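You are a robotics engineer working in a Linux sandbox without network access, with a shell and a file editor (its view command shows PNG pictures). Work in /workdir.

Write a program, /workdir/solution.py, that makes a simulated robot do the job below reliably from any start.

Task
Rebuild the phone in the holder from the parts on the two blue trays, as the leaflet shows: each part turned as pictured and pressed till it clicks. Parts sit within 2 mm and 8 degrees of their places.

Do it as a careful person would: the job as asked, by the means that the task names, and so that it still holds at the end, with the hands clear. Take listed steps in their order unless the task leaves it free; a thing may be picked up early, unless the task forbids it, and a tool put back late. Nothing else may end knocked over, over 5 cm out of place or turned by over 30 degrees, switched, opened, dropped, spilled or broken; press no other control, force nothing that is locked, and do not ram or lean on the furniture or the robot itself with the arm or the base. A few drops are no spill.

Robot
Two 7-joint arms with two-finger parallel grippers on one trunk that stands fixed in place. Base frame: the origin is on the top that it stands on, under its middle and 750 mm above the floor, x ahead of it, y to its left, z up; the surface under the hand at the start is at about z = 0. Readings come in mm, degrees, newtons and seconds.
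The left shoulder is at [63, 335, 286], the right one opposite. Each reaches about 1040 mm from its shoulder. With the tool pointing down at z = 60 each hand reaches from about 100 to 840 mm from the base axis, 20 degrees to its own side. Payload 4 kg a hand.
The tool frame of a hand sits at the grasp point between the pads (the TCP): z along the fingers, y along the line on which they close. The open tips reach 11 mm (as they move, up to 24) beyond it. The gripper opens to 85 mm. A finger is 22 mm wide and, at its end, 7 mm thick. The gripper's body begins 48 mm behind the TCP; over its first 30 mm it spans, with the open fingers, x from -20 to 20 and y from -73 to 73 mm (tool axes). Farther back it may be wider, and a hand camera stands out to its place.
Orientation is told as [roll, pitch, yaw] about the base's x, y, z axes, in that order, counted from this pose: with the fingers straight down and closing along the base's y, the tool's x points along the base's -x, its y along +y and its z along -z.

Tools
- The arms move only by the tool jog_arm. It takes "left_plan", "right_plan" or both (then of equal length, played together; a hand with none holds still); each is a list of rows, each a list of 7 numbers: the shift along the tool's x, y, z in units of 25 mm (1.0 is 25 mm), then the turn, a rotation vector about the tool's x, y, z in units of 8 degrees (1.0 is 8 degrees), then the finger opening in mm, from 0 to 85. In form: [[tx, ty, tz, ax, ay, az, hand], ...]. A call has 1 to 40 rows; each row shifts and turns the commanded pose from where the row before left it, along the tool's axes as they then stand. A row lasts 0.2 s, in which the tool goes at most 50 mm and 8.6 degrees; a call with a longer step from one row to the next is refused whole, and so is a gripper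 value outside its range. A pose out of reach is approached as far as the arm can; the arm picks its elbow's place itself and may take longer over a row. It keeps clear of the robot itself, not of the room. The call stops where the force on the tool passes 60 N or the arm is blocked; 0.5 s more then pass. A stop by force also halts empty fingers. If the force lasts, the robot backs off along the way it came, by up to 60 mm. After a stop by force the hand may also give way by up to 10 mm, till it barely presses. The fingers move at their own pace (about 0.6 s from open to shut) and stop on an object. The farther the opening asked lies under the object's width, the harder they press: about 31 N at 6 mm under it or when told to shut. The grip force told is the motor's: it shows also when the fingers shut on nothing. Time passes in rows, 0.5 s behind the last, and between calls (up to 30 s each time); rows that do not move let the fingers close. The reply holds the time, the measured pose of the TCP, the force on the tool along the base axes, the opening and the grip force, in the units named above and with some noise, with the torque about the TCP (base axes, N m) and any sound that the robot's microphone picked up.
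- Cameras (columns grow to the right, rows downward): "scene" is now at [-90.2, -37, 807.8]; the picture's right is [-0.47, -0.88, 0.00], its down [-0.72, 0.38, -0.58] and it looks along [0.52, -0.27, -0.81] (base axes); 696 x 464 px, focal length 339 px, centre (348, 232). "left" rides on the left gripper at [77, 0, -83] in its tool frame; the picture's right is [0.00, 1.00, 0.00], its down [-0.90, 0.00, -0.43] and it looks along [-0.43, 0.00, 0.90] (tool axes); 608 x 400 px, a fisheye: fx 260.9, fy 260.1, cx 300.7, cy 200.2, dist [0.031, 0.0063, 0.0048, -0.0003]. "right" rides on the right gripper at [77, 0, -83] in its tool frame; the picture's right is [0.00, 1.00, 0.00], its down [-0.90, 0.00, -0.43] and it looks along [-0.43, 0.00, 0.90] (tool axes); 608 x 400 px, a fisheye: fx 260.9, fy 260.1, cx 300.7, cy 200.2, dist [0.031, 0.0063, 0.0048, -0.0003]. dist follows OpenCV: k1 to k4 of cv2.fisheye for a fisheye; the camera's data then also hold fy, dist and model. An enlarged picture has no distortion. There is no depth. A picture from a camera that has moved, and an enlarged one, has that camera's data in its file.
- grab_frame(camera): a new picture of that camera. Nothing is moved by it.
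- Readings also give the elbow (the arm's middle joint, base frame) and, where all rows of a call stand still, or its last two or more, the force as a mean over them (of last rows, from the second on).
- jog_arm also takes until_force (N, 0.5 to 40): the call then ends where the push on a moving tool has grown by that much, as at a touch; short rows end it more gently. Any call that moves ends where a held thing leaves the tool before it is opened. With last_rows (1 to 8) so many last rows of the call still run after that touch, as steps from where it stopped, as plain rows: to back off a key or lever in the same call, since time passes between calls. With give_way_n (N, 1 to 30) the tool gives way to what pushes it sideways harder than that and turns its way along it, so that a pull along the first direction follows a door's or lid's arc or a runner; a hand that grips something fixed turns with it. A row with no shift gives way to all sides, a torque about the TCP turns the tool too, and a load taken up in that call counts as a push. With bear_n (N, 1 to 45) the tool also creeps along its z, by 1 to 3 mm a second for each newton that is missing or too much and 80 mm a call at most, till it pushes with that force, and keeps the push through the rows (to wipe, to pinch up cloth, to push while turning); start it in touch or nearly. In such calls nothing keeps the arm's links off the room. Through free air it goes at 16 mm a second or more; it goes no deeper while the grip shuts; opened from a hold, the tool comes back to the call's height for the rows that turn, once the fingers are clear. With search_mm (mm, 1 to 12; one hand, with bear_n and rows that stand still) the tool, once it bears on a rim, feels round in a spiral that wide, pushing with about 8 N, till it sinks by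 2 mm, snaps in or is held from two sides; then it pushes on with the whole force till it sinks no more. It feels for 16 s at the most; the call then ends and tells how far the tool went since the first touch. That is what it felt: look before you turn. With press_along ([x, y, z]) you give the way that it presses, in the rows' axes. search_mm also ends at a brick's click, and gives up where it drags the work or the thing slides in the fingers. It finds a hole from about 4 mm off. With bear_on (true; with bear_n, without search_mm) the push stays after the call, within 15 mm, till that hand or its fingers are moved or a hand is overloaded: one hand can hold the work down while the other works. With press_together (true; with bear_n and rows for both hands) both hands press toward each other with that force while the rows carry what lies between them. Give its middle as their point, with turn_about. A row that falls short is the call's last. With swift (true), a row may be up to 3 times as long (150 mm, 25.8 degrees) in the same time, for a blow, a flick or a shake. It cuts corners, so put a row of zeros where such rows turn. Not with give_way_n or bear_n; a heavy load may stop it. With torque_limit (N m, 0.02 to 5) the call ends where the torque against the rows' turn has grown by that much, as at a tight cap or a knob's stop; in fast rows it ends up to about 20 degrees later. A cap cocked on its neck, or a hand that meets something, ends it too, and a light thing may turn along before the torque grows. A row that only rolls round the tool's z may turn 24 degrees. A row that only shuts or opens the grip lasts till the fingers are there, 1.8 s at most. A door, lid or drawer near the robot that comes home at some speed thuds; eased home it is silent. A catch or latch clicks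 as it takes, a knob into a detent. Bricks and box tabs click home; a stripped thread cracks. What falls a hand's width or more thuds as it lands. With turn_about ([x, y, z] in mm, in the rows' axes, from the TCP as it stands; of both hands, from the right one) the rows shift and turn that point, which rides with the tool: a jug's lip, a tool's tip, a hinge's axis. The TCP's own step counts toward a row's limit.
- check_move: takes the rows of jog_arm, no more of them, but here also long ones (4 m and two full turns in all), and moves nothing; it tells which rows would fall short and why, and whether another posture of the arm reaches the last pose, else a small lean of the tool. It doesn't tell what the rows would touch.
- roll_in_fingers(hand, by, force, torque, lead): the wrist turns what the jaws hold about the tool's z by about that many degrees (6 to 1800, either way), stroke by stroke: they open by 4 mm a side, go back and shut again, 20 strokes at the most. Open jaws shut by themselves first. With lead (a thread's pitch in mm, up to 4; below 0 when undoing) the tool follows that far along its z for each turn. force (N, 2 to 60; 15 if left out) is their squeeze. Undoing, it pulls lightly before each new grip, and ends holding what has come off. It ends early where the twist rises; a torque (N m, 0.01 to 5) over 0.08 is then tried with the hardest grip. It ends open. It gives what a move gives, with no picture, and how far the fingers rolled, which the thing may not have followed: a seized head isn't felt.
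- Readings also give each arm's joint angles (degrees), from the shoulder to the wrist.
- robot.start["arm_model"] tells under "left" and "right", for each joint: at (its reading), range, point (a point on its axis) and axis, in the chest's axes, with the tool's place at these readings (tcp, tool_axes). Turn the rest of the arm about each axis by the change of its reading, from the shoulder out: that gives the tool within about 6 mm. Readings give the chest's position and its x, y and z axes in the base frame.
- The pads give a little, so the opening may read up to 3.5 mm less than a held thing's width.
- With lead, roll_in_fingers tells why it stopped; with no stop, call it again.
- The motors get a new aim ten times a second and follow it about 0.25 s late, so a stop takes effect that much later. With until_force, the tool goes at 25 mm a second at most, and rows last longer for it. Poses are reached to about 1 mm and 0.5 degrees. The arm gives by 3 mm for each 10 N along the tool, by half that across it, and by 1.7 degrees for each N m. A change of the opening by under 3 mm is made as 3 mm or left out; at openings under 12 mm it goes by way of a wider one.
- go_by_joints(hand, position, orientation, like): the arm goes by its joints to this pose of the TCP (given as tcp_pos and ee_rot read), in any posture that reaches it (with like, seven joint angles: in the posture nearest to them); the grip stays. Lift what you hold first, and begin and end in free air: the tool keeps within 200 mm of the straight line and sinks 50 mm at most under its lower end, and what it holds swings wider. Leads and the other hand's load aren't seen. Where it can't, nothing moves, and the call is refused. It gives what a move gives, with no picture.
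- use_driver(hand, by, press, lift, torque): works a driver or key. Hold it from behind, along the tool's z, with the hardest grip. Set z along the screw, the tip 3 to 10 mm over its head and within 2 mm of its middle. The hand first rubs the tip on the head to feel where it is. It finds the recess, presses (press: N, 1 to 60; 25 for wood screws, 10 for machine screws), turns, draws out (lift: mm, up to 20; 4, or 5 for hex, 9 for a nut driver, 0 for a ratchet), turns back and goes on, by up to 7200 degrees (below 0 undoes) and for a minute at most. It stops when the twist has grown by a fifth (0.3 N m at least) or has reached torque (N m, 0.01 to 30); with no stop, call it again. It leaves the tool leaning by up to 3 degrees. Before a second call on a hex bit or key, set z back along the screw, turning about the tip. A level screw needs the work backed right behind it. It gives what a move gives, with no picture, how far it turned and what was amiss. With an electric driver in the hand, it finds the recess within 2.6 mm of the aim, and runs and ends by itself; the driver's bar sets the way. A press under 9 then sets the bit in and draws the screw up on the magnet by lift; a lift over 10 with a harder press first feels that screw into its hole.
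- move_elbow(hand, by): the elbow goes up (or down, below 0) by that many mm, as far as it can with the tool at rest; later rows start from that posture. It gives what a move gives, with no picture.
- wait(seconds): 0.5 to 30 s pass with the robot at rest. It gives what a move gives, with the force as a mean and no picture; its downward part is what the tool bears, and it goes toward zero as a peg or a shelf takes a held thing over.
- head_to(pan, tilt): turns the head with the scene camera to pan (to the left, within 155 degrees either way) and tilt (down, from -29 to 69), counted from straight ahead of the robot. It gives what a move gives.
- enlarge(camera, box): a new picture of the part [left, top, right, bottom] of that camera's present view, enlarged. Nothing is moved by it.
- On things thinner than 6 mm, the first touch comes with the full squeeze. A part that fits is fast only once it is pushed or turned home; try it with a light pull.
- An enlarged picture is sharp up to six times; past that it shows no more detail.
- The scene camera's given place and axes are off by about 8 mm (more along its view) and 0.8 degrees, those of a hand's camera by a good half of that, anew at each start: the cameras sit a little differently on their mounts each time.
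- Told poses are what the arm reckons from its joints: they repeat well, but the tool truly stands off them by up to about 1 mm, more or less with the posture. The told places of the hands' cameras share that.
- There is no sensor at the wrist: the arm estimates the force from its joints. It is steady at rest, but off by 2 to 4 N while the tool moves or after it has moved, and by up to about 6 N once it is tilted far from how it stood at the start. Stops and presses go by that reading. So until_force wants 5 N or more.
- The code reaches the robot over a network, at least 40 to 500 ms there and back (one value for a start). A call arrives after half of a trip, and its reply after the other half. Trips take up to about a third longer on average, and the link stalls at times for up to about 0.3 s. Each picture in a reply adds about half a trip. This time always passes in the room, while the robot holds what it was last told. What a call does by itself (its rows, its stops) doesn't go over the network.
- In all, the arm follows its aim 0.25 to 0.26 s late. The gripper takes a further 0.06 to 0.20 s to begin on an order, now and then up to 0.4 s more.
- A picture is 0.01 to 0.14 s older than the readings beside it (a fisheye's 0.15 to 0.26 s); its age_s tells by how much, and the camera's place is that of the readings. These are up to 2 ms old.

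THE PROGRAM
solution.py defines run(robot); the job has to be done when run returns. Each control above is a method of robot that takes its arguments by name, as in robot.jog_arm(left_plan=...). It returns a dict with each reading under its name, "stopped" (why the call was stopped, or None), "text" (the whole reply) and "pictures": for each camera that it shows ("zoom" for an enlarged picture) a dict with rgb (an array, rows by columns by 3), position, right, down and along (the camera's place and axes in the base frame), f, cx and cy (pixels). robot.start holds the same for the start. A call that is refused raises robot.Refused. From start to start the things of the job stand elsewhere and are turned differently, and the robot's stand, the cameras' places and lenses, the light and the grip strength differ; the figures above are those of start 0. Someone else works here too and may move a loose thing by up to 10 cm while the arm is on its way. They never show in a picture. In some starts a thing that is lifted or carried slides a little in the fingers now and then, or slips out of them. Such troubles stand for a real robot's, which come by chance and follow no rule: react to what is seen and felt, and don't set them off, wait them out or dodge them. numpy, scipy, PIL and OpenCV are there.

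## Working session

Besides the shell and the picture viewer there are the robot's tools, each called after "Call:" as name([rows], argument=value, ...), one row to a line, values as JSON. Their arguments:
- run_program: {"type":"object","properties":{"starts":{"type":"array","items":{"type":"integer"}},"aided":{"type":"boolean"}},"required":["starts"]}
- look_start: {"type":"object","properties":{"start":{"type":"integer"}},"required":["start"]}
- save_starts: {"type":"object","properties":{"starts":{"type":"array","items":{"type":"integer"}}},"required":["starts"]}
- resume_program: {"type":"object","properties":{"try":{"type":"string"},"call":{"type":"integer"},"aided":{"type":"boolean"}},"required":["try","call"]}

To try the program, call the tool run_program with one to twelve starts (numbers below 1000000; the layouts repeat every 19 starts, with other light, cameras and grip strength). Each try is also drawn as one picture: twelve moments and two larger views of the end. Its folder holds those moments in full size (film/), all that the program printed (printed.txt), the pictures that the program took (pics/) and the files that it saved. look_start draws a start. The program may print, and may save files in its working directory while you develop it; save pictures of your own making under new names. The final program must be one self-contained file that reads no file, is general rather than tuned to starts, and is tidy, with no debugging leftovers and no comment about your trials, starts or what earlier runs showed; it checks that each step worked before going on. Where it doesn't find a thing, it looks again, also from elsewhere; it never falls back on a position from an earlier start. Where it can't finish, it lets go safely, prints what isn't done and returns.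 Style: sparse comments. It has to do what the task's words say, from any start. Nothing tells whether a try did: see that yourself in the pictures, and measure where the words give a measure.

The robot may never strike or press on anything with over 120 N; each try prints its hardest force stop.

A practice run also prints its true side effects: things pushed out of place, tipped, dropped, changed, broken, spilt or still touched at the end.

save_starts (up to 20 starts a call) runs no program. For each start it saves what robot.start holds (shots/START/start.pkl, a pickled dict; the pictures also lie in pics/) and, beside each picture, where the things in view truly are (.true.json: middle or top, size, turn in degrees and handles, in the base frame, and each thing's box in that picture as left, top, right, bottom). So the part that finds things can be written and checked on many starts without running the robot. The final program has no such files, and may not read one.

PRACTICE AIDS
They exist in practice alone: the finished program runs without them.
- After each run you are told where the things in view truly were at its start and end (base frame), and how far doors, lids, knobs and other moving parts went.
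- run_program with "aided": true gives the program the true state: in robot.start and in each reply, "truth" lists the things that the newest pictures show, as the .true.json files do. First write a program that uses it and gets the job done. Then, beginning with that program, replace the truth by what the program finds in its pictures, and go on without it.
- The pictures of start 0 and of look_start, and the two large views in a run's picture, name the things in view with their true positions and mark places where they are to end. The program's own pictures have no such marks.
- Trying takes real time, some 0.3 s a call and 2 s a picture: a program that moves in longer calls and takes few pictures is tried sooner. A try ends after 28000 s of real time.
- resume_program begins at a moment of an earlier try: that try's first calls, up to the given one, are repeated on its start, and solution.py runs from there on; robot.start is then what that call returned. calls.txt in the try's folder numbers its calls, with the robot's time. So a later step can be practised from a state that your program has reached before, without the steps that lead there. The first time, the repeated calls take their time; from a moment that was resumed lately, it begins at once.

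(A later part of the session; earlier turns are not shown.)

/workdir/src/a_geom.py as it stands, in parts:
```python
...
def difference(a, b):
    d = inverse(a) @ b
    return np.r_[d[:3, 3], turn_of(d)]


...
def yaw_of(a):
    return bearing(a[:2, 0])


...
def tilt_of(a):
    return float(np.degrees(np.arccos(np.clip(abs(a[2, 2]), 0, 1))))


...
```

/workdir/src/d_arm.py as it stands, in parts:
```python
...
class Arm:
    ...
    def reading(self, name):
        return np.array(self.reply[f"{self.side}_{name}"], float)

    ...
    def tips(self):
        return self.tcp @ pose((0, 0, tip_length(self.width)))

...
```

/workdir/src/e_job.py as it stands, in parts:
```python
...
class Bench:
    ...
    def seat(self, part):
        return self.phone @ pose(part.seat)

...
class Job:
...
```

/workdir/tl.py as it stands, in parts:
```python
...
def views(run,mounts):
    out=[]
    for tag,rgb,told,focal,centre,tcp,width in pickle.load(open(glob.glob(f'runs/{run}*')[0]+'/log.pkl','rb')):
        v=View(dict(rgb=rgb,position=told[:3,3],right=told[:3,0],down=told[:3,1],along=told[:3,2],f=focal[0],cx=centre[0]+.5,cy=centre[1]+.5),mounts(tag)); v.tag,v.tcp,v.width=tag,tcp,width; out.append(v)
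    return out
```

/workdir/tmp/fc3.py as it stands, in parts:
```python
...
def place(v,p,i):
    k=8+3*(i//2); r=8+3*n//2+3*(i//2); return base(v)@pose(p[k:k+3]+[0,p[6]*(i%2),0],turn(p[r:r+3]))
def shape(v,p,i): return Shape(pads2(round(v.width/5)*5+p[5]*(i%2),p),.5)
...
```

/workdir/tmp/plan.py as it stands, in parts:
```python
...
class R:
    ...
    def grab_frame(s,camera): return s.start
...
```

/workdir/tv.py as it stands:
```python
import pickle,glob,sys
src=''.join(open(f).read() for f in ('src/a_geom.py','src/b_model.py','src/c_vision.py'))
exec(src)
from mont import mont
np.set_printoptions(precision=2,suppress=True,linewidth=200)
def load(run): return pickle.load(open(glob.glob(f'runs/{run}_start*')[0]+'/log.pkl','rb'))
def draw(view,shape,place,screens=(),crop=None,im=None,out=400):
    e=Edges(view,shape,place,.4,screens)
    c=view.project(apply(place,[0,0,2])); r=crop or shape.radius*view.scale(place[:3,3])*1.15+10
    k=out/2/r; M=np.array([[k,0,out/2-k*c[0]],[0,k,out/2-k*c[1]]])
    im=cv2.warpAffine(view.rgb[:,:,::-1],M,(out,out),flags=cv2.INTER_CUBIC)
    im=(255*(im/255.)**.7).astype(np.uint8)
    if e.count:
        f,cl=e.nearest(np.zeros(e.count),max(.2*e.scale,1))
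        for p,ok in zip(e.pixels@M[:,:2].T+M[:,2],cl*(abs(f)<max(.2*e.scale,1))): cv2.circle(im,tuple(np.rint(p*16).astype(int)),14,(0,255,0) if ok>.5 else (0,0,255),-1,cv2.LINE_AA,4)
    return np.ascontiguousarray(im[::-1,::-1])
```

```bash
cd /workdir && cat src/e_job.py
```

```text
# The job

CARRY = 31.0
GAP = 3.5
NEAR = 36.0
LEANS = (0, *(way * lean for lean in (2, 4, 6, 9, 12, 15, 18, 21, 25, 32, 40) for way in (1, -1)))


@dataclass
class Grasp:
    arm: Arm
    part: Part
    axis: int
    shift: float
    flip: int
    lean: float

    def __post_init__(self):
        """A leaning hand grips with the low corners of its pads."""
        self.width = self.part.size[self.axis]
        self.axes = turn([0, 0, 90 - 90 * self.axis + self.flip]) @ DOWN @ turn([0, self.lean, 0])
        point = (self.shift, 0, self.part.bite) if self.axis else (0, self.shift, self.part.bite)
        self.tips = pose(point, self.axes) @ pose((np.clip(self.lean / 20, -1, 1) * (PAD - 3), 0, 0))
        self.direct = (self.axis, self.shift) in self.part.grips
        self.kind = self.axis, round(self.shift / 10), round(self.lean / 14)

    def on(self, place, opening=None):
        return tool_at(place @ self.tips, self.width if opening is None else opening)

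    def over(self, place):
        """From here the camera sees the place past the fingers."""
        return self.on(at_height(place, max(place[2, 3], FOOT) + 43))

    def pressing(self, place, height=0.0):
        """The shut fingers' lowest edge on the part's button."""
        edge = np.clip(self.lean / 3, -1, 1) * (PAD - 2)
        return tool_at(levelled(place) @ pose((*self.part.button, height), self.axes) @ pose((edge, 0, 0)), 0)

    def underside(self, place):
        """The hand's lowest points as it stands astride the place."""
        half = self.width / 2
        tips = product(np.linspace(-PAD, PAD, 9), np.linspace(half + 1, half + GAP + 7.2, 4), [0])
        rest = [*product((-6.5, 0, 6.5), (half + 16, half + 22.5), [-6]), *product((-15, 15), [half + 27], [-34]),
                *product((-20, 20), [half + 32], [-65]), (100, 25, -80)]
        points = np.array([*tips, *rest])
        return apply(place @ self.tips, np.vstack([points, points * [1, -1, 1]]))


class Bench:
    """What is known of where things are."""

    def __init__(self):
        self.todo, self.done = parts_in_order(), []
        self.trays = [Tray(width, [part for part in self.todo if part.home[0] == index])
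                      for index, width in enumerate((190, 250))]
        self.phone = None
        self.frame, self.relief = Shape(HOLDER + RIBS), Shape(RELIEF, 30)

    def tick_off(self):
        self.done.append(self.todo.pop(0))
        seated = [s for part in self.done for s in part.slabs_at(*part.seat)]
        self.frame, self.relief = Shape(HOLDER + RIBS + seated), Shape(RELIEF + seated, 30)

    def seat(self, part):
        return self.phone @ pose(part.seat)

    def tray(self, part):
        return self.trays[part.home[0]]

    def at_home(self, part):
        return self.tray(part).holds(part)

    def at_seat(self, part):
        off = difference(self.seat(part), turned_like(part.place, self.seat(part), part.period))
        return (np.linalg.norm(off[:2]) < 4 and off[2] < 6 and tilt_of(part.place) < 15
                and abs(np.radians(off[5])) * part.shape.radius < 2.5)

    def ground(self, points, part, margin):
        """The height of what lies under each point, leaving out the part."""
        things = [(self.relief, levelled(self.phone, 0)), *[(tray.shape, tray.place) for tray in self.trays],
                  *[(other.shape, other.place) for other in self.todo if other is not part]]
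        heights = np.zeros(len(points))
        for shape, place in things:
            local = apply(inverse(levelled(place)), points)
            if np.linalg.norm(local[:, :2], axis=1).min() < shape.radius + 5:
                heights = np.maximum(heights, place[2, 3] + shape.height(local, margin))
        return heights

    def room(self, points, part, margin):
        """How far the points can sink."""
        return (points[:, 2] - self.ground(points, part, margin)).min()

    def holds_well(self, grasp, place, margin):
        """Whether the fingers get deep enough; flat tips slip off an edge that leaning ones hold."""
        part, slant = grasp.part, np.clip((abs(grasp.lean) - 5) / 10, 0, 1)
        straight = part.size[1 - grasp.axis] / 2 - part.corner
        if not grasp.direct and abs(grasp.shift) > max(straight + 6 - 8 * slant, 0):
            return False
        return self.room(grasp.underside(place), part, margin) > -0.5 - 2.3 * slant

    def rest(self, part, place):
        """The pose as it stands on what is under it."""
        if tilt_of(place) < 2 + np.degrees(0.5 / part.shape.radius):
            place = levelled(place)
        if np.linalg.norm((self.tray(part).home(part) - place)[:3, 3]) < 4:
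            return at_height(place, FOOT)
        drop = min((self.room(apply(place, part.sole), part, margin) for margin in (-1.5, 0, 1.5)), key=abs)
        return raised(place, -drop) if abs(drop) < 2.5 else place

    def is_other(self, part, place):
        """Whether a part that is known to be there has been taken for this one."""
        others = [(other, self.seat(other)) for other in self.done]
        others += [(other, other.place) for other in self.todo if other is not part]
        return any((np.abs(difference(at, place)[:2]) < other.size / 2).all() and place[2, 3] < at[2, 3] + other.top - 2
                   and other.size.min() > 0.6 * part.size.min() for other, at in others)

    def way_out(self, part, grasps):
        """The shortest slide to where the part lies flat and the fingers have room."""
        sole = apply(part.place, part.sole)
        finger = apply(levelled(part.place), [(*xy, part.top) for xy in product((-10, 0, 10), repeat=2)])
        body = np.vstack([sole, finger])
        limit = np.maximum(body[:, 2] + 1.5, self.ground(body, part, 0.5))
        open_ways = [turn([0, 0, angle])[0] for angle in range(0, 360, 20)]
        for distance in range(4, 130, 4):
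            open_ways = [way for way in open_ways if (self.ground(body + distance * way, part, 0) <= limit).all()
                         and abs((part.place[:3, 3] + distance * way - self.phone[:3, 3])[0]) < 135]
            for way in open_ways:
                goal = pose(distance * way) @ levelled(part.place)
                under = self.ground(apply(goal, part.sole), part, 2)
                goal = at_height(goal, under.max())
                if np.ptp(under) < 1 and any(self.holds_well(grasp, goal, 4) for grasp in grasps):
                    return distance * way
        return None


class Job:
    def __init__(self, robot, bench):
        self.robot, self.bench = robot, bench
        self.arms = [Arm(robot, "left"), Arm(robot, "right")]
        self.arm = self.grasp = None

    # Getting ready

    def prepare(self):
        holder = self.spot_holder()
        self.spread(holder)
        for arm in self.arms:
            for shift in (0, 40, 80):
                arm.go(pose((shift, 0, 0)) @ arm.lookout)
                if arm.calibrate():
                    break
            else:
                raise Trouble(f"the {arm.side} camera doesn't see its fingers")
        self.find_phone(holder)
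        self.find_trays()

    def spot_holder(self):
        shape, view = Shape(HOLDER, 1.5), View(self.robot.start["pictures"]["scene"])
        for pan in (0, -35, 35, None):
            score, place = candidates([view], shape, np.array([300.0, 0, 0]), 550, turns(range(0, 180, 5)))[0]
            if score > 0.34 or pan is None:
                return place
            self.robot.head_to(pan=pan, tilt=60)
            view = View(self.robot.grab_frame(camera="scene")["pictures"]["scene"])

    def spread(self, holder):
        """Puts the hands to rest on both sides of the work, where their cameras overlook it."""
        for arm, other, aside in zip(self.arms, self.arms[::-1], (500, -330)):
            arm.lookout = pose((325, holder[1, 3] + aside, 330), turn([0, 0, 180]) @ DOWN)
            arm.rest, arm.front = pose((170, 0, 70)) @ arm.lookout, holder[0, 3] + 95
            other.neighbour = np.vstack([arm.chain.skeleton(arm.chain.posture(arm.rest)), MAST])
            arm.swing_to(arm.lookout)

    def find_phone(self, holder):
        for arm in self.arms[::-1]:
            view = arm.look(holder[:3, 3] + [0, 0, FLOOR], 120)
            _, place = candidates([view], Shape(HOLDER, 1.5), holder[:3, 3], 45, turns(range(0, 180, 3)))[0]
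            seen = max((fit([view], self.bench.frame, place @ pose(yaw=flip), [5, 5, 2, 0.3, 0.3, 3], 3, 3)
                        for flip in (0, 180)), key=share)
            if seen.share > 0.5:
                self.bench.phone = levelled(seen.place)
                return
        raise Trouble("the phone's frame isn't in the holder")

    def find_trays(self):
        """Overlooks both sides of the holder; gives the pictures with their middles."""
        phone, overviews = self.bench.phone, []
        for arm in self.arms:
            arm.retire(arm.lookout)
        for arm in self.arms:
            middle = levelled(phone, 0)[:3, 3] + [-20, 200 * arm.outward, 0]
            overviews.append((arm.look(middle, 230), middle))
        for tray in self.bench.trays:
            shape = tray.laden()
            yaws = yaw_of(phone if tray.place is None else tray.place) + np.arange(-44, 45, 2)
            _, place, view = max(((*candidates([view], shape, middle, 150, turns(yaws))[0], view)
                                  for view, middle in overviews), key=lambda found: found[0])
            seen = fit([view], shape, place, [5, 5, 1, 0.3, 0.3, 3], 3, 2)
            if seen.share > 0.5:
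                tray.move(seen.place)
            elif tray.place is None:
                raise Trouble("a blue tray isn't to be seen")
        return overviews

    # Finding a part

    def watch_phone(self, views, part, screens):
        """Finds the phone as this posture of the arm has it: along the line of sight by eye, in height by touch."""
        bench = self.bench
        level = np.mean(self.arm.levels or bench.phone[2, 3])
        seen = fit(views, bench.frame, levelled(bench.phone, level), [3, 3, 0.01, 0.01, 0.01, 1], 3.5, 0.5, screens)
        seen = fit(views, bench.frame, seen.place, [3, 3, 3, 0.4, 0.4, 1], screens=screens)
        if seen.share < 0.35:
            raise Trouble("the phone isn't seen where it was")
        seat = on_level(seen.place @ pose(part.seat), views[0].camera[:3, 3], level + part.seat[2])
        bench.phone = levelled(seat) @ inverse(pose(part.seat))

    def locate(self, part):
        """Looks at the part's pedestal or seat, if it should be there; tells whether it is."""
        bench, seated = self.bench, self.bench.at_seat(part)
        if not (self.plan_press(part) if seated else bench.at_home(part) and self.plan_fetch(part)):
            return False
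        view = self.arm.look(apply(part.place, [0, 0, part.top]), max(55, part.shape.radius + 25))
        eye, yaws = view.camera[:3, 3], np.arange(0, part.period or 1, 5)
        _, place = candidates([view], part.shape, part.place[:3, 3], 9, turns(yaws))[0]
        seen = right_way_round([view], part, [
            fit([view], part.shape, place @ pose(yaw=flip), part.doubt(5, 5, 1.5, 0.5, 0.5, 5), 2.5, 4)
            for flip in ((0, 180) if part.name in MARKS else (0,))])
        seen.place = turned_like(seen.place, part.place, part.period)
        if seated:
            self.watch_phone([view], part, [(part.shape, part.place, 1.0)])
            seen = max((fit([view], part.shape, guess, part.doubt(2, 2, 1, 4, 4, 3), 1, 0, [(bench.frame, bench.phone, -0.1)])
                        for guess in (seen.place, raised(bench.seat(part), PROUD))), key=share)
        if seen.share < 0.5:
            return False
        part.place = levelled(on_level(seen.place, eye, bench.seat(part)[2, 3] + 1.2 * PROUD if seated else FOOT))
        return bench.at_seat(part) if seated else bench.at_home(part)

    def inspect(self, part, spot):
        """Looks for the part round the spot from two sides; tells whether it is there."""
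        bench, spot = self.bench, np.r_[spot[:2], 10]
        options = []
        for arm, yaw, lean in product(self.arms, range(0, 360, 30), (0, 12, -12, 24, -24)):
            axes = turn([0, 0, yaw]) @ DOWN @ turn([0, lean, 0])
            way = [tool_at(pose(spot, axes) @ pose((-25, aside, -60)), 85) for aside in (-40, 40)]
            options.append((self.effort(arm, way[0]), arm, way))
        for _, arm, way in sorted(options, key=lambda option: option[0]):
            if self.engage(arm, way, 85):
                break
        else:
            return False
        views = [arm.look(spot, NEAR + part.shape.radius)]
        arm.go(way[1])
        views.append(arm.look(spot, NEAR + part.shape.radius))
        for seen in recognise(views, part, spot, NEAR):
            if seen.share > 0.55 and not bench.is_other(part, seen.place):
                self.watch_surroundings(views, part, seen.place)
                home = bench.tray(part).home(part)
                part.place = turned_like(bench.rest(part, seen.place), home, part.period)
                if bench.at_seat(part):
                    part.place = turned_like(part.place, bench.phone, part.period)
                return True
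        return False

    def watch_surroundings(self, views, part, place):
        """Brings the trays and the phone up to date, as far as the views show them."""
        screens = [(part.shape, place, 1.0)]
        for tray in self.bench.trays:
            seen = fit(views, tray.laden(), tray.place, [2, 2, 1, 0.2, 0.2, 0.5], 3.5, 0, screens)
            if seen.share > 0.5 and seen.count > 100:
                tray.move(seen.place)
        if np.linalg.norm((place - self.bench.phone)[:2, 3]) < 70:
            self.watch_phone(views, part, screens)

    def spots(self, part):
        """Where to look for a part that has gone astray, the likeliest places first."""
        bench, last = self.bench, part.place[:3, 3]
        if not bench.at_home(part):
            yield last
        overviews = self.find_trays()
        yield bench.tray(part).home(part)[:3, 3]
        hints = [found for view, middle in overviews for found in candidates(
            [view], part.shape, middle + [0, 0, TRAY], 210, turns(np.arange(0, part.period or 1, 6)), 8)]
        hints.sort(key=lambda hint: np.linalg.norm(hint[1][:3, 3] - last) / 1500 - hint[0])
        yield from [place[:3, 3] for _, place in hints if not bench.is_other(part, place)][:4]
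        for radius, count in ((60, 6), (115, 12)):
            yield from (last + radius * turn([0, 0, angle])[0] for angle in range(0, 360, 360 // count))

    def search(self, part):
        if not any(self.inspect(part, spot) for spot in self.spots(part)):
            raise Lost(f"the {part.name} isn't to be found")

    # Choosing a hand and a grasp

    def effort(self, arm, tool):
        return tilt_of(tool) + 4 * (arm is not self.arm) + abs(wrapped(yaw_of(tool) - yaw_of(arm.aim))) / 90

    def engage(self, arm, way, opening):
        """Brings the hand to the first pose of the way, if the arm can go all of it."""
        start = arm.chain.staging(way[0])
        posture = arm.chain.posture(start)
        if not arm.chain.allows(posture) or not arm.reaches([start] + way, posture):
            return False
        for other in self.arms:
            if other is not arm:
                other.retire(other.rest)
        self.arm = arm
        if np.linalg.norm(np.delete(difference(arm.aim, way[0]), 2)) > 25 and arm.aim[2, 3] < way[0][2, 3]:
            arm.go(at_height(arm.aim, way[0][2, 3]))
        arm.opening = min(85.0, opening)
        arm.travel(way)
        return True

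    def grasps(self, part, grips, places):
        """Each grasp on each of the places, the easiest first."""
        options = []
        for arm, (rank, grip), flip, lean in product(self.arms, enumerate(grips), (0, 180), LEANS):
            grasp = Grasp(arm, part, *grip, flip, lean)
            cost = 4 * rank if grasp.direct else 14 + 0.4 * abs(grasp.shift)
            cost += 12 * part.failures[grasp.kind]
            for place in places:
                tool = grasp.on(place)
                if tilt_of(tool) < 42:
                    spin = abs(yaw_of(inverse(place) @ self.bench.phone)) / 30
                    options.append((cost + spin + self.effort(arm, tool) + max(0, abs(lean) - tilt_of(tool)), grasp, place))
        return [option[1:] for option in sorted(options, key=lambda option: option[0])]

    def goal(self, grasp):
        """The seat; or, if the fingers would have no room there, the pedestal, to take it anew."""
        return self.bench.seat(grasp.part) if grasp.direct else self.bench.tray(grasp.part).home(grasp.part)

    def plan_fetch(self, part):
        """Brings a hand over the part that can take it and set it down; tells whether there is one."""
        grips, twists = list(part.grips), [0]
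        if not self.bench.at_home(part):
            grips += [grip for grip in part.spare_grips() if grip not in grips]
            twists = range(0, 360, part.period or 30)
        options = self.grasps(part, grips, [part.place @ pose(yaw=twist) for twist in twists])
        for margin, (grasp, place) in product((2, 0.7), options):
            if self.bench.holds_well(grasp, place, margin):
                goal = self.goal(grasp)
                start, end = (grasp.on(at_height(at, CARRY)) for at in (place, goal))
                way = [grasp.over(place), grasp.on(raised(place, -3)), start,
                       *grasp.arm.chain.between(start, end, 500, 90), grasp.on(goal), grasp.over(goal)]
                if self.engage(grasp.arm, way, grasp.width + 2 * GAP):
                    self.grasp, part.place = grasp, place
                    return True
        return False

    def plan_press(self, part):
        seat = self.bench.seat(part)
        for grasp, _ in self.grasps(part, part.grips[:1], [seat]):
            if self.engage(grasp.arm, [grasp.over(seat), grasp.pressing(seat)], grasp.width + 2 * GAP):
                self.grasp = grasp
                return True
        raise Trouble(f"neither arm reaches the {part.name}'s place")

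    # Handling a part

    def take(self, part):
        """Feels for the ground beside the part and grips it; gives its pose in the tool's frame."""
        bench, grasp, arm = self.bench, self.grasp, self.arm
        part.failures[grasp.kind] += 1
        astride, underside = grasp.on(part.place, arm.opening), grasp.underside(part.place)
        room = bench.room(underside, part, 0)
        clear = apply(part.place, part.sole + [0, 0, part.top])[:, 2].max() - underside[:, 2].min() + 4
        arm.go(backed(astride, clear + 10), backed(astride, clear))
        arm.lower(clear + max(room, 0) + 7, 6, clear + room - 4)
        stand = arm.tcp[2, 3] - astride[2, 3]
        error = stand + room if abs(stand + room) < 2.5 else 0
        if stand - error > 3.2:
            raise Trouble(f"the fingers don't get down beside the {part.name}")
        if error and bench.at_home(part):
            arm.levels.append(error)
        lift, place = max(0.0, stand - error), raised(part.place, error)
        arm.go(backed(grasp.on(place, arm.opening), lift + 3))
        view = arm.look(apply(place, [0, 0, part.top]), part.shape.radius + 12)
        seen = fit([view], part.shape, place, part.doubt(3, 3, 0.2, 0.5, 0.5, 3), 2.5, 3)
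        if seen.share < 0.4:
            raise Trouble(f"the {part.name} isn't between the fingers")
        slip = difference(place, on_level(seen.place, view.camera[:3, 3], place[2, 3]))
        place = nudged(place, slip * [1, 1, 1, 0, 0, 1])
        part.place = raised(place, -error)
        if bench.at_home(part):
            tray = bench.tray(part)
            tray.move(pose((place - tray.home(part))[:3, 3]) @ tray.place)
        arm.settle(backed(grasp.on(place), lift), (1.0, 0.4, 0.3))
        arm.grip(grasp.width - 4)
        if abs(arm.width - grasp.width) > 2 or not arm.gripping:
            raise Trouble(f"the fingers missed the {part.name}")
        part.failures[grasp.kind] -= 1
        held = inverse(arm.tcp) @ place
        held[1, 3] = 0
        return held

    def lay(self, part, held):
        """Carries the part low over the table and lets go of it at its goal."""
        grasp, arm = self.grasp, self.arm

        def tool_for(height):
            goal = raised(self.goal(grasp), height)
            axes = goal[:3, :3] @ turn([0, 0, -yaw_of(pose(axes=grasp.axes) @ held)]) @ grasp.axes
            return pose(goal[:3, 3] - axes @ held[:3, 3], axes)

        gripped = held
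        rise = CARRY - min(apply(part.place, part.sole)[:, 2].min(), CARRY - 6)
        try:
            arm.go(raised(arm.aim, rise), step=10)
            arm.go(tool_for(CARRY + 1 - self.goal(grasp)[2, 3]), step=15)
            for _ in range(2):
                view = arm.look(apply(arm.tcp @ held, [0, 0, part.top]), max(50, part.shape.radius + 22))
                seen = fit([view], part.shape, arm.tcp @ gripped, part.doubt(0.4, 0.4, 1.2, 3, 3, 2), 3, 4)
                if seen.share < 0.3:
                    raise Trouble(f"the {part.name} isn't seen in the fingers")
                held = inverse(arm.tcp) @ seen.place
                if grasp.direct:
                    self.watch_phone([view], part, [(part.shape, seen.place, 1.0)])
                arm.go(tool_for(7.5))
            for leeway in (0.55, 0.7, np.inf):
                if not arm.lower(14, 6):
                    raise Trouble(f"the {part.name} meets nothing at its place")
                miss = (arm.tcp @ held - self.goal(grasp))[:2, 3]
                if np.abs(miss).max() < leeway:
                    break
                arm.go(pose((*-miss / 2, 2.5)) @ arm.aim)
        finally:
            part.place = levelled(arm.tcp @ held)
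        arm.grip(grasp.width + 4)
        arm.go(raised(arm.aim, 15), step=5)
        part.place = raised(self.goal(grasp), PROUD if grasp.direct else 0)

    def slide(self, here, there):
        """Lays the shut fingers lightly on what is under here and draws it along."""
        arm = self.arm
        arm.lower(14, 5)
        down = raised(arm.aim, -1.4)
        arm.play([down] * 2)
        way = arm.chain.between(down, at_height(there, down[2, 3]), max(1.5, np.linalg.norm((there - here)[:2, 3]) / 12), 2)
        if arm.play(way, until_force=20):
            arm.start_afresh()

    def free(self, part):
        """Draws a part that can't be gripped to where it can."""
        grasps = [Grasp(self.arm, part, *grip, 0, lean) for grip in part.grips for lean in (15, -15)]
        shift = self.bench.way_out(part, grasps)
        if shift is None:
            raise Lost(f"the {part.name} lies where the fingers can't get at it")
        downhill = part.place[:3, 2] * [1, 1, 0]
        steep = tilt_of(part.place) > 4
        face = apply(part.place, part.sole + [0, 0, part.top])
        point = apply(part.place, [0, 0, part.top])
        if steep:
            point = (point + face[face[:, 2] < face[:, 2].min() + 0.2 * np.ptp(face[:, 2])].mean(0)) / 2
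            point = point + downhill / np.linalg.norm(downhill) * PAD
        options = []
        for arm, flip, lean in product(self.arms, (0, 180), LEANS[:13]):
            axes = turn([0, 0, bearing(downhill if steep else shift) + flip]) @ DOWN @ turn([0, lean, 0])
            here = tool_at(pose(point + [0, 0, 6], axes), 0)
            options.append((self.effort(arm, here), arm, [raised(here, 35), here, pose(shift) @ here]))
        for _, arm, way in sorted(options, key=lambda option: option[0]):
            if self.engage(arm, way, 0):
                arm.go(way[1], step=10)
                self.slide(*way[1:])
                part.place = pose(0.8 * shift) @ part.place
                return arm.go(raised(arm.aim, 25))
        raise Lost(f"neither arm reaches the {part.name}")

    def press(self, part):
        """Presses with the shut fingers, harder each time, till it clicks."""
        arm = self.arm
        here, there = (self.grasp.pressing(place, part.top + 4) for place in (part.place, self.bench.seat(part)))
        arm.grip(0)
        arm.go(raised(here, 10), here)
        if np.abs(difference(here, there) / [1, 1, np.inf, 3, 3, 3]).max() > 0.7:
            self.slide(here, there)
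        for force in (15, 24, 36):
            arm.lower(10 + force / 2, force)
            if arm.clicked:
                break
        arm.go(raised(arm.aim, 18))

    def install(self, part):
        presses = 0
        for _ in range(20):
            try:
                ready = self.locate(part)
                if not ready:
                    self.search(part)
                if self.bench.at_seat(part) and presses < 2:
                    if not ready:
                        self.plan_press(part)
                    presses += 1
                    self.press(part)
                    if any(arm.clicked for arm in self.arms):
                        return
                elif ready and not presses or self.plan_fetch(part):
                    presses = 0
                    for arm in self.arms:
                        arm.clicked = False
                    self.lay(part, self.take(part))
                elif self.bench.at_seat(part):
                    presses = 0
                else:
                    self.free(part)
            except Trouble as trouble:
                print(f"{part.name}: {trouble}; trying again")
                self.let_go()
        raise Lost(f"the {part.name} didn't click into its place")

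    def let_go(self):
        """Sets down what the hand may hold, and rises."""
        arm = self.arm
        if arm is not None and arm.aim[2, 3] < 150:
            if arm.gripping:
                arm.lower(arm.tips[2, 3] + 3, 6)
            if arm.opening > 0:
                arm.grip(arm.width + 5)
            arm.go(at_height(arm.aim, max(arm.aim[2, 3], 80)), step=10)

    def work(self):
        self.prepare()
        while self.bench.todo:
            for arm in self.arms:
                arm.clicked = False
            self.install(self.bench.todo[0])
            self.bench.tick_off()


def run(robot):
    bench = Bench()
    job = Job(robot, bench)
    try:
        job.work()
    except (Trouble, Lost, robot.Refused) as trouble:
        print(f"Stopped: {trouble}. Not fitted: {', '.join(part.name for part in bench.todo)}.")
        job.let_go()
    else:
        print("The phone is rebuilt.")
    for arm in job.arms:
        arm.retire(arm.rest)
```

```bash
cd /workdir && cat dev.py; echo ------; cat exp.py; echo -----; cat lg.py; echo -----; cat cl.sh; echo ----; cat tmp/plan.py; ls tmp runs
```

```text
# ---- development hooks ----
import pickle, sys, time
np.set_printoptions(precision=2, suppress=True, linewidth=220)
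_out, _print = open('log.txt', 'w'), print
def print(*a):
    _print(*a, file=_out, flush=True)
    if sys._getframe(1).f_code.co_name in ('install', 'run', 'work') and not str(a[0]).startswith(('==', 'mounts', '{')): _print(str(a[0])[:110], *a[1:])
LOG = {'views': [], 'fits': []}
STATE = {'part': '', 'job': None, 'n': 0}
def _who():
    f = sys._getframe(2)
    while f.f_code.co_name.startswith('<'): f = f.f_back
    return f.f_code.co_name
_look, _fit, _play, _install, _run, _plan = Arm.look, fit, Arm.play, Job.install, run, Job.plan
def look(self, point, reach):
    v = _look(self, point, reach); v.index = len(LOG['views'])
    LOG['views'].append(dict(tag=STATE['part'] + ' ' + _who(), side=self.side, tcp=self.tcp, width=self.width, camera=v.camera, focal=v.focal, centre=v.centre, jpg=cv2.imencode('.png', v.rgb)[1]))
    return v
def fit(views, shape, guess, doubt, reach=0.0, swing=0.0, screens=()):
    s = _fit(views, shape, guess, doubt, reach, swing, screens); who = _who(); i = getattr(views[0], 'index', -1)
    if who != 'calibrate' and (who != 'sightings' or screens) and not (who == 'watch_phone' and reach):
        LOG['fits'].append(dict(who=who, view=i, slabs=shape.slabs, guess=guess, doubt=doubt, reach=reach, swing=swing, screens=[(a.slabs, b, c) for a, b, c in screens], place=s.place, share=s.share))
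        extra = ''
        if who == 'sightings': print(f'   v{i} {who} at {s.place[:3,3]} yaw {yaw_of(s.place):.1f} share {s.share:.2f}')
        else: print(f'   v{i} {who} d {difference(guess, s.place)} z {s.place[2,3]:.2f} share {s.share:.2f} n {s.count}{extra}')
    return s
def play(self, poses, **o):
    st = _play(self, poses, **o); r = self.reply; f = sys._getframe(1); who = f.f_code.co_name; who2 = f.f_back.f_code.co_name
    if who == 'go' and not st: LOG.setdefault('miss', []).append((self.side, who2, difference(self.sent, self.tcp), np.sqrt(np.diag(self.spread)), len(poses)))
    extra = [l for l in r['text'].split('\n') if not l.startswith(('time', 'left', 'right', 'chest', 'head')) and 'as much as was asked' not in l]
    if who != 'go' or extra or st:
        print(f"{r['time']:.0f} {self.side[0]} {who2}.{who} tips {self.tips[:3,3]} F {self.reading('wrist_force')} w {self.width} {self.reading('gripper_force')} {'STOP' if st else ''} {extra or ''}")
    return st
def plan(self, part):
    _plan(self, part); g = self.grasp
    key = (g.arm.side, g.lean, round(yaw_of(g.tips)), g.width, part.name)
    if key != STATE.get('key'): print('  grasp', key, g.arm.reading('joint angles').round())
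    STATE['key'] = key
_loc = Job.locate
def locate(self, part):
    ok = _loc(self, part); d = difference(self.seat(part), part.place)
    if np.hypot(*d[:2]) < 15: print('  OFF', ok, d[[0, 1, 5]], 'level', round(self.phone[2, 3], 2))
    return ok
Job.locate = locate
_let = Job.let_go
def let_go(self):
    STATE['n'] += 1; _let(self)
    if STATE['n'] >= 3: raise SystemError('dev stop')
Job.let_go = let_go
_search = Job.search
def search(self, part):
    print('SEARCH'); STATE['n'] += 1
    if STATE['n'] >= 3: raise SystemError('dev stop')
    _search(self, part)
Job.search = search
def install(self, part):
    STATE['part'], STATE['job'] = part.name, self
    if not self.done: print('mounts', [a.mount[:3, 3] for a in self.arms], 'phone', self.phone[:3, 3], yaw_of(self.phone)); print({p.name: (p.place[:3, 3].round().tolist(), round(yaw_of(p.place))) for p in self.todo if p.place is not None})
    print('==', part.name); _install(self, part)
    STATE.setdefault('times', []).append(round(self.grasp.arm.reply['time']))
Arm.look, Arm.play, Job.install, Job.plan = look, play, install, plan
def run(robot):
    try: _run(robot)
    except SystemError as e: print(e)
    finally:
        pickle.dump(LOG, open('log.pkl', 'wb')); print('times', STATE.get('times'))
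------
def quick(robot):
    job = Job(robot); STATE['job'] = job
    holder = job.spot_holder(); job.spread(holder)
    for arm in job.arms: arm.go(arm.lookout); arm.calibrate()
    job.phone = job.find_phone(holder)
    T = {t['name']: t for t in robot.start['truth']} if isinstance(robot.start['truth'], list) else None
    for p in job.todo:
        if p.name in T: p.place = pose((*T[p.name]['centre'][:2], FOOT), yaw=T[p.name]['yaw'])
    return job, {p.name: p for p in job.todo}
def _run(robot):
    job, P = quick(robot)
    def trial(part, lean, pre):
        job.locate(part); g, arm = job.grasp, job.grasp.arm
        part.place = levelled(part.place, 0); arm.opening = g.width + 7
        axis, width, shift = part.grips[0]; middle, closing = ((0, shift * 1.3), 90) if axis == "x" else ((shift, 0), 0)
        for flip, sign in ((0, 1), (180, 1), (0, -1), (180, -1)):
            tips = pose((*middle, 0), turn([0, 0, closing + flip]) @ DOWN @ turn([0, sign * lean, 0])) @ pose((sign * (PAD - 3), 0, 0))
            t = tool_at(part.place @ tips, arm.opening); st = raised(t, 60)
            if arm.reaches([st, t]): break
        else: _print(lean, 'no reach'); return
        arm.go(st); corner = lambda: (arm.tips @ pose((-sign * PAD, 0, 0)))[2, 3]
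        arm.go(raised(t, 8)); arm.lower(18, 6); z = corner()
        arm.go(raised(arm.aim, 3))
        view = arm.look(apply(part.place, [0, 0, part.top]), part.shape.radius + 12)
        seen = fit([view], part.shape, levelled(part.place, 0), part.doubt(3, 3, 2, 0.5, 0.5, 3), 2.5, 3 if part.period else 0, [arm.screen])
        part.place = levelled(seen.place, z)
        t = raised(tool_at(part.place @ tips, width), 3 * np.sin(np.radians(lean)))
        arm.settle(raised(t, 2.5), (2, .4, 2)); arm.play([raised(t, -pre)] * 3); c = corner() - z + tip_length(arm.width) - tip_length(width)
        arm.grip(width - 4)
        w0 = arm.width, float(arm.reading('gripper_force')); held = inverse(arm.tcp) @ part.place; s = ''
        try:
            arm.go(raised(arm.aim, 12), step=4)
            arm.go(pose((0, 40, 0)) @ arm.aim, arm.aim, step=15)
            v = arm.look(apply(part.place, [0, 0, 14]), part.shape.radius + 22)
            s = fit([v], part.shape, arm.tcp @ held, part.doubt(1, 1, 1.2, 6, 6, 3), 3, 4, [arm.screen]); s = difference(arm.tcp @ held, s.place).round(1), round(s.share, 2)
        except Trouble as e: print(e)
        _print(part.name[:6], sign * lean, f'c {c:.1f}', w0, 'carried', arm.width, arm.reading('gripper_force'), *s)
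        arm.lower(18, 6); arm.grip(g.width + 8); arm.go(raised(arm.aim, 50)); part.place = levelled(part.place, 0)
    for name, spot in (('main board', (390, -160)), ('shield can', (380, 90)), ('charging board', (365, 170)), ('flex strip', (175, -110))):
        part = P[name]; STATE['part'] = name
        try:
            job.locate(part); g, arm = job.grasp, job.grasp.arm
            held = job.take(part); goal = pose((*spot, 0), yaw=-90)
            arm.go(raised(arm.aim, 20)); arm.go(g.on(raised(goal, 33))); arm.lower(44, 6, 26); arm.grip(g.width + 6); arm.go(raised(arm.aim, 15))
            part.place = goal
            for lean, pre in ((20, 0.5), (20, -0.5), (10, 0.5), (20, 2)): trial(part, lean, pre)
        except Trouble as e: _print(name, e); _let(job)
-----
exec(open('mb.py').read()); exec(open('src/d_arm.py').read())
def logs(run):
    L=pickle.load(open(glob.glob(f'runs/{run}*')[0]+'/log.pkl','rb')); V=[]
    for d in L['views']:
        t=d['camera'] if 'camera' in d else nudged(d['told'],d['mount']); v=View(dict(rgb=cv2.imdecode(d['jpg'],1),position=t[:3,3],right=t[:3,0],down=t[:3,1],along=t[:3,2],f=d['focal'][0],cx=d['centre'][0]+.5,cy=d['centre'][1]+.5))
        v.tag,v.tcp,v.width,v.side=d['tag'],d['tcp'],d['width'],d['side']; V.append(v)
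    for f in L['fits']: f['scr']=[(Shape(a,30 if len(a)==6 and a[0][2]==22 else 1.0),b,c) for a,b,c in f['screens']]
    return V,L['fits']
def label(im,t): cv2.putText(im,t,(4,14),0,.45,(0,255,255),1,cv2.LINE_AA); return im
if __name__=='__main__' and len(sys.argv)>2 and sys.argv[0]=='lg.py':
    V,F=logs(sys.argv[1]); c=int(sys.argv[2]); s=1500//c; ims=[]
    for a in sys.argv[3:]:
        i=int(a.rstrip('pf')); v=V[i]; fs=[f for f in F if f['view']==i and (f['who']=='watch_phone')==a.endswith('f')]
        if fs and not a.endswith('p'):
            f=fs[-1] if fs[-1]['who']!='sightings' else max(fs,key=lambda f:f['share'])
            im=over(v,Shape(f['slabs'],.8),f['place'],s/608,f['scr']) if a.endswith('f') else draw(v,Shape(f['slabs'],.5),f['place'],f['scr'],out=s)
        else: im=np.ascontiguousarray((255*(cv2.resize(v.rgb[::-1,::-1,::-1],(s,s),interpolation=cv2.INTER_AREA)/255.)**.7).astype(np.uint8))
        ims.append(label(im,f'{i} {v.tag}'))
    mont(ims,c,'tmp/a.png')
-----
#!/bin/sh
# cl.sh RUN FROM [TO]: compact log between parts
f=$(ls runs/$1*/log.txt 2>/dev/null || ls runs/$1*/printed.txt)
awk -v a="== $2" -v b="== ${3:-zzz}" 'index($0,a)==1{p=1} index($0,b)==1{p=0} p' $f | grep -v '^$' | grep -v 'press.grip' | awk '!(/sightings/ && $NF<0.45)' | sed -E 's/ +/ /g; s/\[ /[/g; s/ \]/]/g; s/watch_phone/ph/; s/sightings at/s/; s/ share / s/; s/; the commanded pose is now the measured one//g' | cut -c1-150
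----
import pickle,json,sys,time
exec(open('final.py').read()); np.set_printoptions(precision=0,suppress=True,linewidth=200)
H=pickle.load(open('tmp/holders.pkl','rb'))
def truth(k):
    T={}
    for c in ('scene','left','right'):
        for t in json.load(open(f'shots/{k%19}/pics/000_{c}.true.json'))['things']: T[t['name']]=t
    return T
def seg(p,q):
    return np.linspace(p,q,12)
def body(arm,q):
    T,P,_=arm.chain.forward(q); return np.vstack([seg(P[1]*[1,1,0],P[1]),seg(P[1],P[3]),seg(P[3],P[5]),seg(P[5],apply(T,[0,0,-40])),apply(T,[[60,0,-90],[0,40,-50],[0,-40,-50]])])
class R:
    class Refused(Exception): pass
    def __init__(s,k): s.start=pickle.load(open(f'shots/{k}/start.pkl','rb')); s.q={a:np.array(s.start[f'{a}_joint angles']) for a in ('left','right')}; s.swings=0; s.gap=1e9; s.mast=1e9; s.ey=1e9
    def grab_frame(s,camera): return s.start
    def rep(s):
        r={'stopped':None,'text':''}
        for a in s.job.arms:
            T=a.chain.forward(s.q[a.side])[0]; r.update({f'{a.side}_tcp_pos':T[:3,3],f'{a.side}_ee_rot':Rotation.from_matrix(T[:3,:3]@DOWN).as_euler('xyz',degrees=True),f'{a.side}_joint angles':s.q[a.side],f'{a.side}_gripper_width':a.opening})
        return r
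    def check(s):
        A,B=(body(a,s.q[a.side]) for a in s.job.arms); s.gap=min(s.gap,np.linalg.norm(A[:,None]-B,axis=2).min()); s.mast=min(s.mast,np.hypot(*np.vstack([A,B])[:,:2].T).min()); s.ey=min(s.ey,B[12:,1].min())
    def go_by_joints(s,hand,position,orientation,like):
        q0=s.q[hand]; s.swings+=1
        for t in np.linspace(0,1,8):
            s.q[hand]=q0+t*(np.array(like)-q0)
            if s.swings>2: s.check()
        return s.rep()
    def jog_arm(s,**kw):
        a=[a for a in s.job.arms if a.side+'_plan' in kw][0]; T=a.aim
        for row in kw[a.side+'_plan']:
            T=nudged(T,np.array(row[:6])*np.repeat([25,8],3)); q=a.chain.follow(s.q[a.side],T,rounds=6)
            if q is None or (q<a.chain.limits[0]).any() or (q>a.chain.limits[1]).any(): print('LIMIT',q,T[:3,3]); raise Trouble('limit')
            s.q[a.side]=q; s.check()
        return s.rep()
for k in map(int,sys.argv[1:] or range(19)):
    r=R(k); j=r.job=Job(r); T=truth(k); nut=T.get('thumb nut'); j.phone=pose((297,round((H[k][1,3])/50)*50+1,0),yaw=-90) if k!=16 else pose((247,-299,0),yaw=-90)
    j.spread(j.phone)
    out=[]; t0=time.time()
    for p in j.todo:
        p.place=pose((*T[p.name]['centre'][:2],13),yaw=T[p.name]['yaw']); n=r.swings
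        try:
            j.plan(p); g=j.grasp; g.arm.go(*j.way(p,g)); p.place=j.seat(p); m=r.swings; j.plan(p); g2=j.grasp
            out.append(f"{g.arm.side[0]}{round(yaw_of(g.tips))}{'/%d'%g.lean if g.lean else ''}{'*'*(m-n)}"+('' if g2.arm is g.arm and np.allclose(g2.tips,g.tips) else f'>{g2.arm.side[0]}{g2.lean}')+'+'*(r.swings-m))
        except Trouble as e: out.append('FAIL:'+p.name+str(e)[-12:])
    print(k,j.phone[:2,3],' '.join(out),f'gap {r.gap:.0f} mast {r.mast:.0f} wall {r.ey-j.phone[1,3]+545:.0f} t {time.time()-t0:.0f}')
runs:
002_start1
003_start11
004_start11
005_start11
006_start11
007_start11
008_start11
009_start11
010_start11
011_start11
012_start11
013_start11
014_start11
015_start11
016_start11
017_start0
017_start1
017_start11
017_start18
017_start24
017_start29
018_start11
019_start11
020_start11
021_start13
021_start7
021_start9
022_start9
023_start9
024_start7
024_start9
025_start7
026_start38
026_start40
026_start41
026_start43
026_start44
026_start54
027_start13
028_start13
029_start13
029_start5
029_start7
030_start13

tmp:
a.png
b.png
ba.pkl
bundle.py
c.png
c_vision_new.py
d.png
drop.py
fc.py
fc2.py
fc3.py
floor.npy
ft.py
hb.pkl
held.py
hold.py
holders.pkl
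homes.py
homes2.py
j.py
jump.py
lay.py
leaf.py
m0.png
m1.py
m12.png
m18.png
m6.png
parts.py
pb.py
plan.py
refine.py
side.py
starts.txt
survey.pkl
sv.py
sv2.py
sv3.py
t1.py
t2.py
t3.py
t4.py
t5.py
tab.py
wide.py
```

```bash
cd /workdir && cat > dev.py <<'E'


# ---- development hooks ----
import pickle, sys, time
np.set_printoptions(precision=2, suppress=True, linewidth=220)
_out, _print = open('log.txt', 'w'), print
def print(*a):
    _print(*a, file=_out, flush=True)
    if sys._getframe(1).f_code.co_name in ('install', 'run', 'work') and not str(a[0]).startswith(('==', 'mounts', '{')): _print(str(a[0])[:130], *a[1:])
LOG = {'views': [], 'fits': []}
STATE = {'part': '', 'job': None, 'n': 0, 'max': 12, 'drop': None}
def _who():
    f = sys._getframe(2)
    while f.f_code.co_name.startswith('<'): f = f.f_back
    return f.f_code.co_name
def _truth(arm):
    for t in arm.reply.get('truth') or []: STATE.setdefault('truth', {})[t['name']] = t
_look, _fit, _play, _install, _run = Arm.look, fit, Arm.play, Job.install, run
def look(self, point, reach):
    v = _look(self, point, reach); v.index = len(LOG['views'])
    LOG['views'].append(dict(tag=STATE['part'] + ' ' + _who(), side=self.side, tcp=self.tcp, width=self.width, camera=v.camera, focal=v.focal, centre=v.centre, point=point, reach=reach, jpg=cv2.imencode('.png', v.rgb)[1]))
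    return v
def fit(views, shape, guess, doubt, reach=0.0, swing=0.0, screens=()):
    s = _fit(views, shape, guess, doubt, reach, swing, screens); who = _who(); i = getattr(views[0], 'index', -1)
    if who != 'calibrate' and not (who == 'watch_phone' and reach):
        LOG['fits'].append(dict(who=who, view=i, slabs=shape.slabs, guess=guess, doubt=doubt, reach=reach, swing=swing, screens=[(a.slabs, b, c) for a, b, c in (*views[0].screens, *screens)], place=s.place, share=s.share))
        if who in ('recognise', 'find_trays', 'find_phone'): print(f'   v{i} {who} at {s.place[:3,3]} yaw {yaw_of(s.place):.1f} tilt {tilt_of(s.place):.1f} share {s.share:.2f}')
        else: print(f'   v{i} {who} d {difference(guess, s.place)} z {s.place[2,3]:.2f} share {s.share:.2f} n {s.count}')
    return s
def play(self, poses, **o):
    f = sys._getframe(1); who = f.f_code.co_name; who2 = f.f_back.f_code.co_name
    if STATE['drop'] is not None and who2 == 'lay' and who == 'go' and f.f_locals['step'] == 15:
        k = max(1, int(len(poses) * STATE['drop'])); STATE['drop'] = None
        _play(self, poses[:k]); op = self.opening; self.opening = op + 9; _play(self, poses[k:k + 2] or poses[-1:]); self.opening = op; _play(self, [self.sent] * 2)
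        print('DROPPED at', self.tips[:3, 3]); return 'dropped on purpose'
    st = _play(self, poses, **o); r = self.reply
    extra = [l for l in r['text'].split('\n') if not l.startswith(('time', 'left', 'right', 'chest', 'head', 'truth')) and 'as much as was asked' not in l]
    if who != 'go' or extra or st:
        print(f"{r['time']:.0f} {self.side[0]} {who2}.{who} tips {self.tips[:3,3]} F {self.reading('wrist_force')} w {self.width} {self.reading('gripper_force')} {'STOP' if st else ''} {str(extra or '')[:300]}")
    return st
def _wrap(name, after):
    old = getattr(Job, name)
    def new(self, *a):
        t = time.process_time(); out = old(self, *a); after(self, out, time.process_time() - t, *a); return out
    setattr(Job, name, new)
def _p(place): return f'{place[:3, 3]} yaw {yaw_of(place):.1f} tilt {tilt_of(place):.1f}'
def _planned(self, ok, t, part):
    g = self.grasp
    key = ok and (g.arm.side, g.axis, int(g.shift), g.lean, g.flip, g.direct, part.name)
    if key != STATE.get('key'): print('  grasp', key, g.arm.reading('joint angles').round(), f'{t:.1f}s')
    STATE['key'] = key
def _located(self, ok, t, part):
    d = difference(self.bench.seat(part), part.place)
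    if np.hypot(*d[:2]) < 15: print('  OFF', ok, d[[0, 1, 5]], 'level', round(self.bench.phone[2, 3], 2))
    elif not ok: print('  not located', _p(part.place))
def _inspected(self, ok, t, part, spot):
    print('  INSPECT', spot[:2], ok, _p(part.place) if ok else '', f'{t:.1f}s')
    tr = (self.robot.grab_frame(camera=self.arm.side).get('truth') or []) if 'truth' in self.robot.start else []
    for t in tr:
        if t['name'] == part.name: print('    truth', t['centre'], t.get('yaw'), t.get('tilt'))
_wrap('plan_fetch', _planned); _wrap('plan_press', _planned); _wrap('locate', _located); _wrap('inspect', _inspected)
_wrap('free', lambda self, out, t, part: print('  FREED to', _p(part.place)))
def _count(name):
    old = getattr(Job, name)
    def new(self, *a):
        print(name.upper()); STATE['n'] += 1
        if STATE['n'] > STATE['max']: raise SystemError('dev stop')
        return old(self, *a)
    setattr(Job, name, new)
_count('search')
def install(self, part):
    STATE['part'], STATE['job'] = part.name, self; b = self.bench; STATE['n'] = 0
    if not b.done: print('mounts', [a.mount[:3, 3] for a in self.arms], 'phone', _p(b.phone), 'trays', [_p(t.place) for t in b.trays])
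    print('==', part.name)
    if 'drops' in STATE: STATE['drop'] = STATE['drops'](part)
    _install(self, part)
    STATE.setdefault('times', []).append(round(self.arm.reply['time']))
Arm.look, Arm.play, Job.install = look, play, install
def run(robot):
    try: _run(robot)
    except SystemError as e: print(e)
    finally:
        pickle.dump(LOG, open('log.pkl', 'wb')); print('times', STATE.get('times'))
E
cat mb.py | head -60; cat tmp/drop.py; du -sh runs; df -h /workdir | tail -1
```

```text
exec(open('tv.py').read())
import copy
def bundle(views,hands,slabs,place,mounts,windows=(1,.6,.4,.3,.2,.2),shift_sd=.25,mount_sd=(3,.4),slab_sd=(1,1,1.5,1.5,.7,1,1,.3),free=None,screens=(),shifts=None,pose_sd=(1,1,.01,.01,.01,1),tie=None):
    slabs=np.array(slabs,float); s0=slabs.copy(); mounts=np.array(mounts,float); m0=mounts.copy(); shifts=np.zeros((len(views),3)) if shifts is None else shifts.copy()
    ns=slabs.size; N=ns+12+3*len(views)+6; p0=place.copy()
    sd=np.tile(slab_sd,(len(slabs),1)).astype(float)
    if free is not None: sd=sd*np.where(free,1,1e-3)
    flat=slabs[:,5]==slabs[:,6]; round_=(slabs[:,2]==slabs[:,3])&(slabs[:,4]==slabs[:,2]/2)
    sd[slabs[:,4]==0,4]=1e-3; sd[slabs[:,7]==0,7]=1e-3
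    for w in windows:
        S=Shape(slabs,.5); H=np.zeros((N,N)); b=np.zeros(N); stat=np.zeros((len(slabs),3))
        for i,(v,h) in enumerate(zip(views,hands)):
            v.camera=pose(shifts[i])@nudged(v.told,mounts[h])
            e=Edges(v,S,place,2*w,screens)
            if not e.count: continue
            eye=apply(inverse(place),v.camera[:3,3]); P=S.silhouette(eye)
            idx=np.array([np.argmin(np.abs(P-p).sum(1)+100*(S.slab!=k)) for p,k in zip(e.points,e.slab)])
            width=max(w*e.scale,5*w); f,cl=e.nearest(np.zeros(e.count),width)
            ag=cl*np.clip(1-(f/(1.5*width))**2,0,1)**2; wt=ag/(.25*max(e.scale,5))**2
            J=np.zeros((e.count,N)); n=S.normal[idx]; ax,ay=abs(n.T)
            def sh(**d):
                T=copy.copy(S)
                for k,val in d.items(): setattr(T,k,getattr(S,k)+val)
                return ((v.project(apply(place,T.silhouette(eye)[idx]))-e.pixels)*e.across).sum(1)/.01
            out=sh(xy=.01*S.normal)
            cols=[out*n[:,0],out*n[:,1],out*ax/2,out*ay/2,out*(1-ax-ay),sh(low=.01),sh(high=.01),sh(fillet=.01)]
            for k,c in enumerate(cols): J[np.arange(e.count),e.slab*8+k]=c
            for k in range(6): J[:,ns+6*h+k]=e.shift(place,nudged(v.camera,.01*np.eye(6)[k]))/.01
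            for k in range(3): J[:,ns+12+3*i+k]=e.shift(place,pose(.01*np.eye(3)[k])@v.camera)/.01
            J[:,-6:]=e.slope(place)
            H+=J.T*wt@J; b+=J.T@(wt*f)
            np.add.at(stat,e.slab,np.c_[np.ones(e.count),ag,ag*(f/e.scale)**2])
        pr=np.r_[sd.ravel(),np.tile(np.repeat(mount_sd,3),2),np.full(shifts.size,shift_sd),pose_sd]
        H+=np.diag(1/pr**2); b-=np.r_[(slabs-s0).ravel(),(mounts-m0).ravel(),shifts.ravel(),difference(p0,place)]/pr**2
        def con(terms,val=0):
            r=np.zeros(N)
            for (k,j),c in terms: r[k*8+j]+=c
            H[:]+=1e5*np.outer(r,r); b[:]-=1e5*r*(r[:ns]@slabs.ravel()-val)
        for k in range(len(slabs)):
            if flat[k]: con([((k,5),1),((k,6),-1)])
            if round_[k]: con([((k,2),1),((k,3),-1)]); con([((k,2),.5),((k,4),-1)])
        for t in tie or []: con(t)
        d=np.linalg.solve(H,b)
        slabs+=d[:ns].reshape(-1,8); mounts+=d[ns:ns+12].reshape(2,6); shifts+=d[ns+12:-6].reshape(-1,3); place=nudged(place,d[-6:])
        slabs[:,4]=np.clip(slabs[:,4],0,np.minimum(slabs[:,2],slabs[:,3])/2); slabs[:,7]=slabs[:,7].clip(0)
        slabs[s0[:,4]==0,4]=0
    for i,(v,h) in enumerate(zip(views,hands)): v.camera=pose(shifts[i])@nudged(v.told,mounts[h])
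    for s,t in zip(slabs,stat): print(s,'n',int(t[0]),'share %.2f rms %.3f'%(t[1]/max(t[0],1),np.sqrt(t[2]/max(t[1],1e-6))))
    return slabs,place,mounts,shifts
def over(v,S,place,k=1.15,screens=()):
    e=Edges(v,S,place,.4,screens); im=cv2.resize(v.rgb[:,:,::-1],None,fx=k,fy=k,interpolation=cv2.INTER_CUBIC); im=(255*(im/255.)**.7).astype(np.uint8)
    if e.count:
        f,cl=e.nearest(np.zeros(e.count),max(.2*e.scale,1))
        for p,ok in zip((e.pixels+.5)*k-.5,cl*(abs(f)<max(.2*e.scale,1))): cv2.circle(im,tuple(np.rint(p*16).astype(int)),14,(0,255,0) if ok>.5 else (0,0,255),-1,cv2.LINE_AA,4)
    return np.ascontiguousarray(im[::-1,::-1])
import sys,time
exec(open('lg.py').read().split("if __name__")[0])
np.set_printoptions(precision=1,suppress=True,linewidth=200)
P={p.name:p for p in parts_in_order()}
def cases():
    for run in ('029_start13','029_start5','029_start7'):
        V,F=logs(run); L=pickle.load(open(f'runs/{run}/log.pkl','rb')); TR=dict(L['truth'])
        for n,p in P.items():
            I=[i for i,v in enumerate(V) if v.tag.startswith(n+' drop')]
            if len(I)<2: continue
            t=[t for t in TR[I[-1]] if t['name']==n][0]
            scr=[(Shape(fingers(85),30),V[i].tcp@pose((0,0,tip_length(85)))@pose(axes=DOWN),.8) for i in I]
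            yield run,p,[V[i] for i in I],t,L,scr
if __name__=='__main__':
  rng=np.random.default_rng(0); ims=[]
  for run,p,W,t,L,scr in cases():
    t0=time.time(); W=W[:2]; mid=np.r_[np.array(t['centre'][:2])+rng.uniform(-15,15,2),9]
    size=2*np.abs(p.shape.xy).max(0).min(); steep=min(55,np.degrees(np.arctan(14/size))+8); step=np.clip(200/p.shape.radius,5,13)
    T=turns(np.arange(0,p.period or 1,np.clip(130/p.shape.radius,4,10)),steep,step)
    C=candidates(W,p.shape,mid,30,T,4,11,(.6,2.5)); t1=time.time(); R=[]
    for sc,pl in C:
        s=max((fit(W,p.shape,pl@pose(yaw=f),p.doubt(3,3,3,8,8,6),screens=scr[:2]) for f in ((0,180) if p.name in MARKS else (0,))),key=share); R.append((sc,s))
    R.sort(key=lambda r:-(r[0]+r[1].share)); sc,s=R[0]; c=apply(s.place,[0,0,p.top/2])
    print(run[-2:],f'{p.name[:8]:8}',f"tilt {t['tilt']:2} est {tilt_of(s.place):3.0f} err",c-t['centre'],f"{wrapped(yaw_of(s.place)-t['yaw'],p.period or 1):.0f} sc {sc:.2f} sh {s.share:.2f} |",' '.join(f'{a:.2f}/{b.share:.2f}' for a,b in R[1:3]),len(T),f'{t1-t0:.0f}s {time.time()-t1:.0f}s')
1.5G	runs
/dev/vda        252G  3.2G   79G   4% /
```

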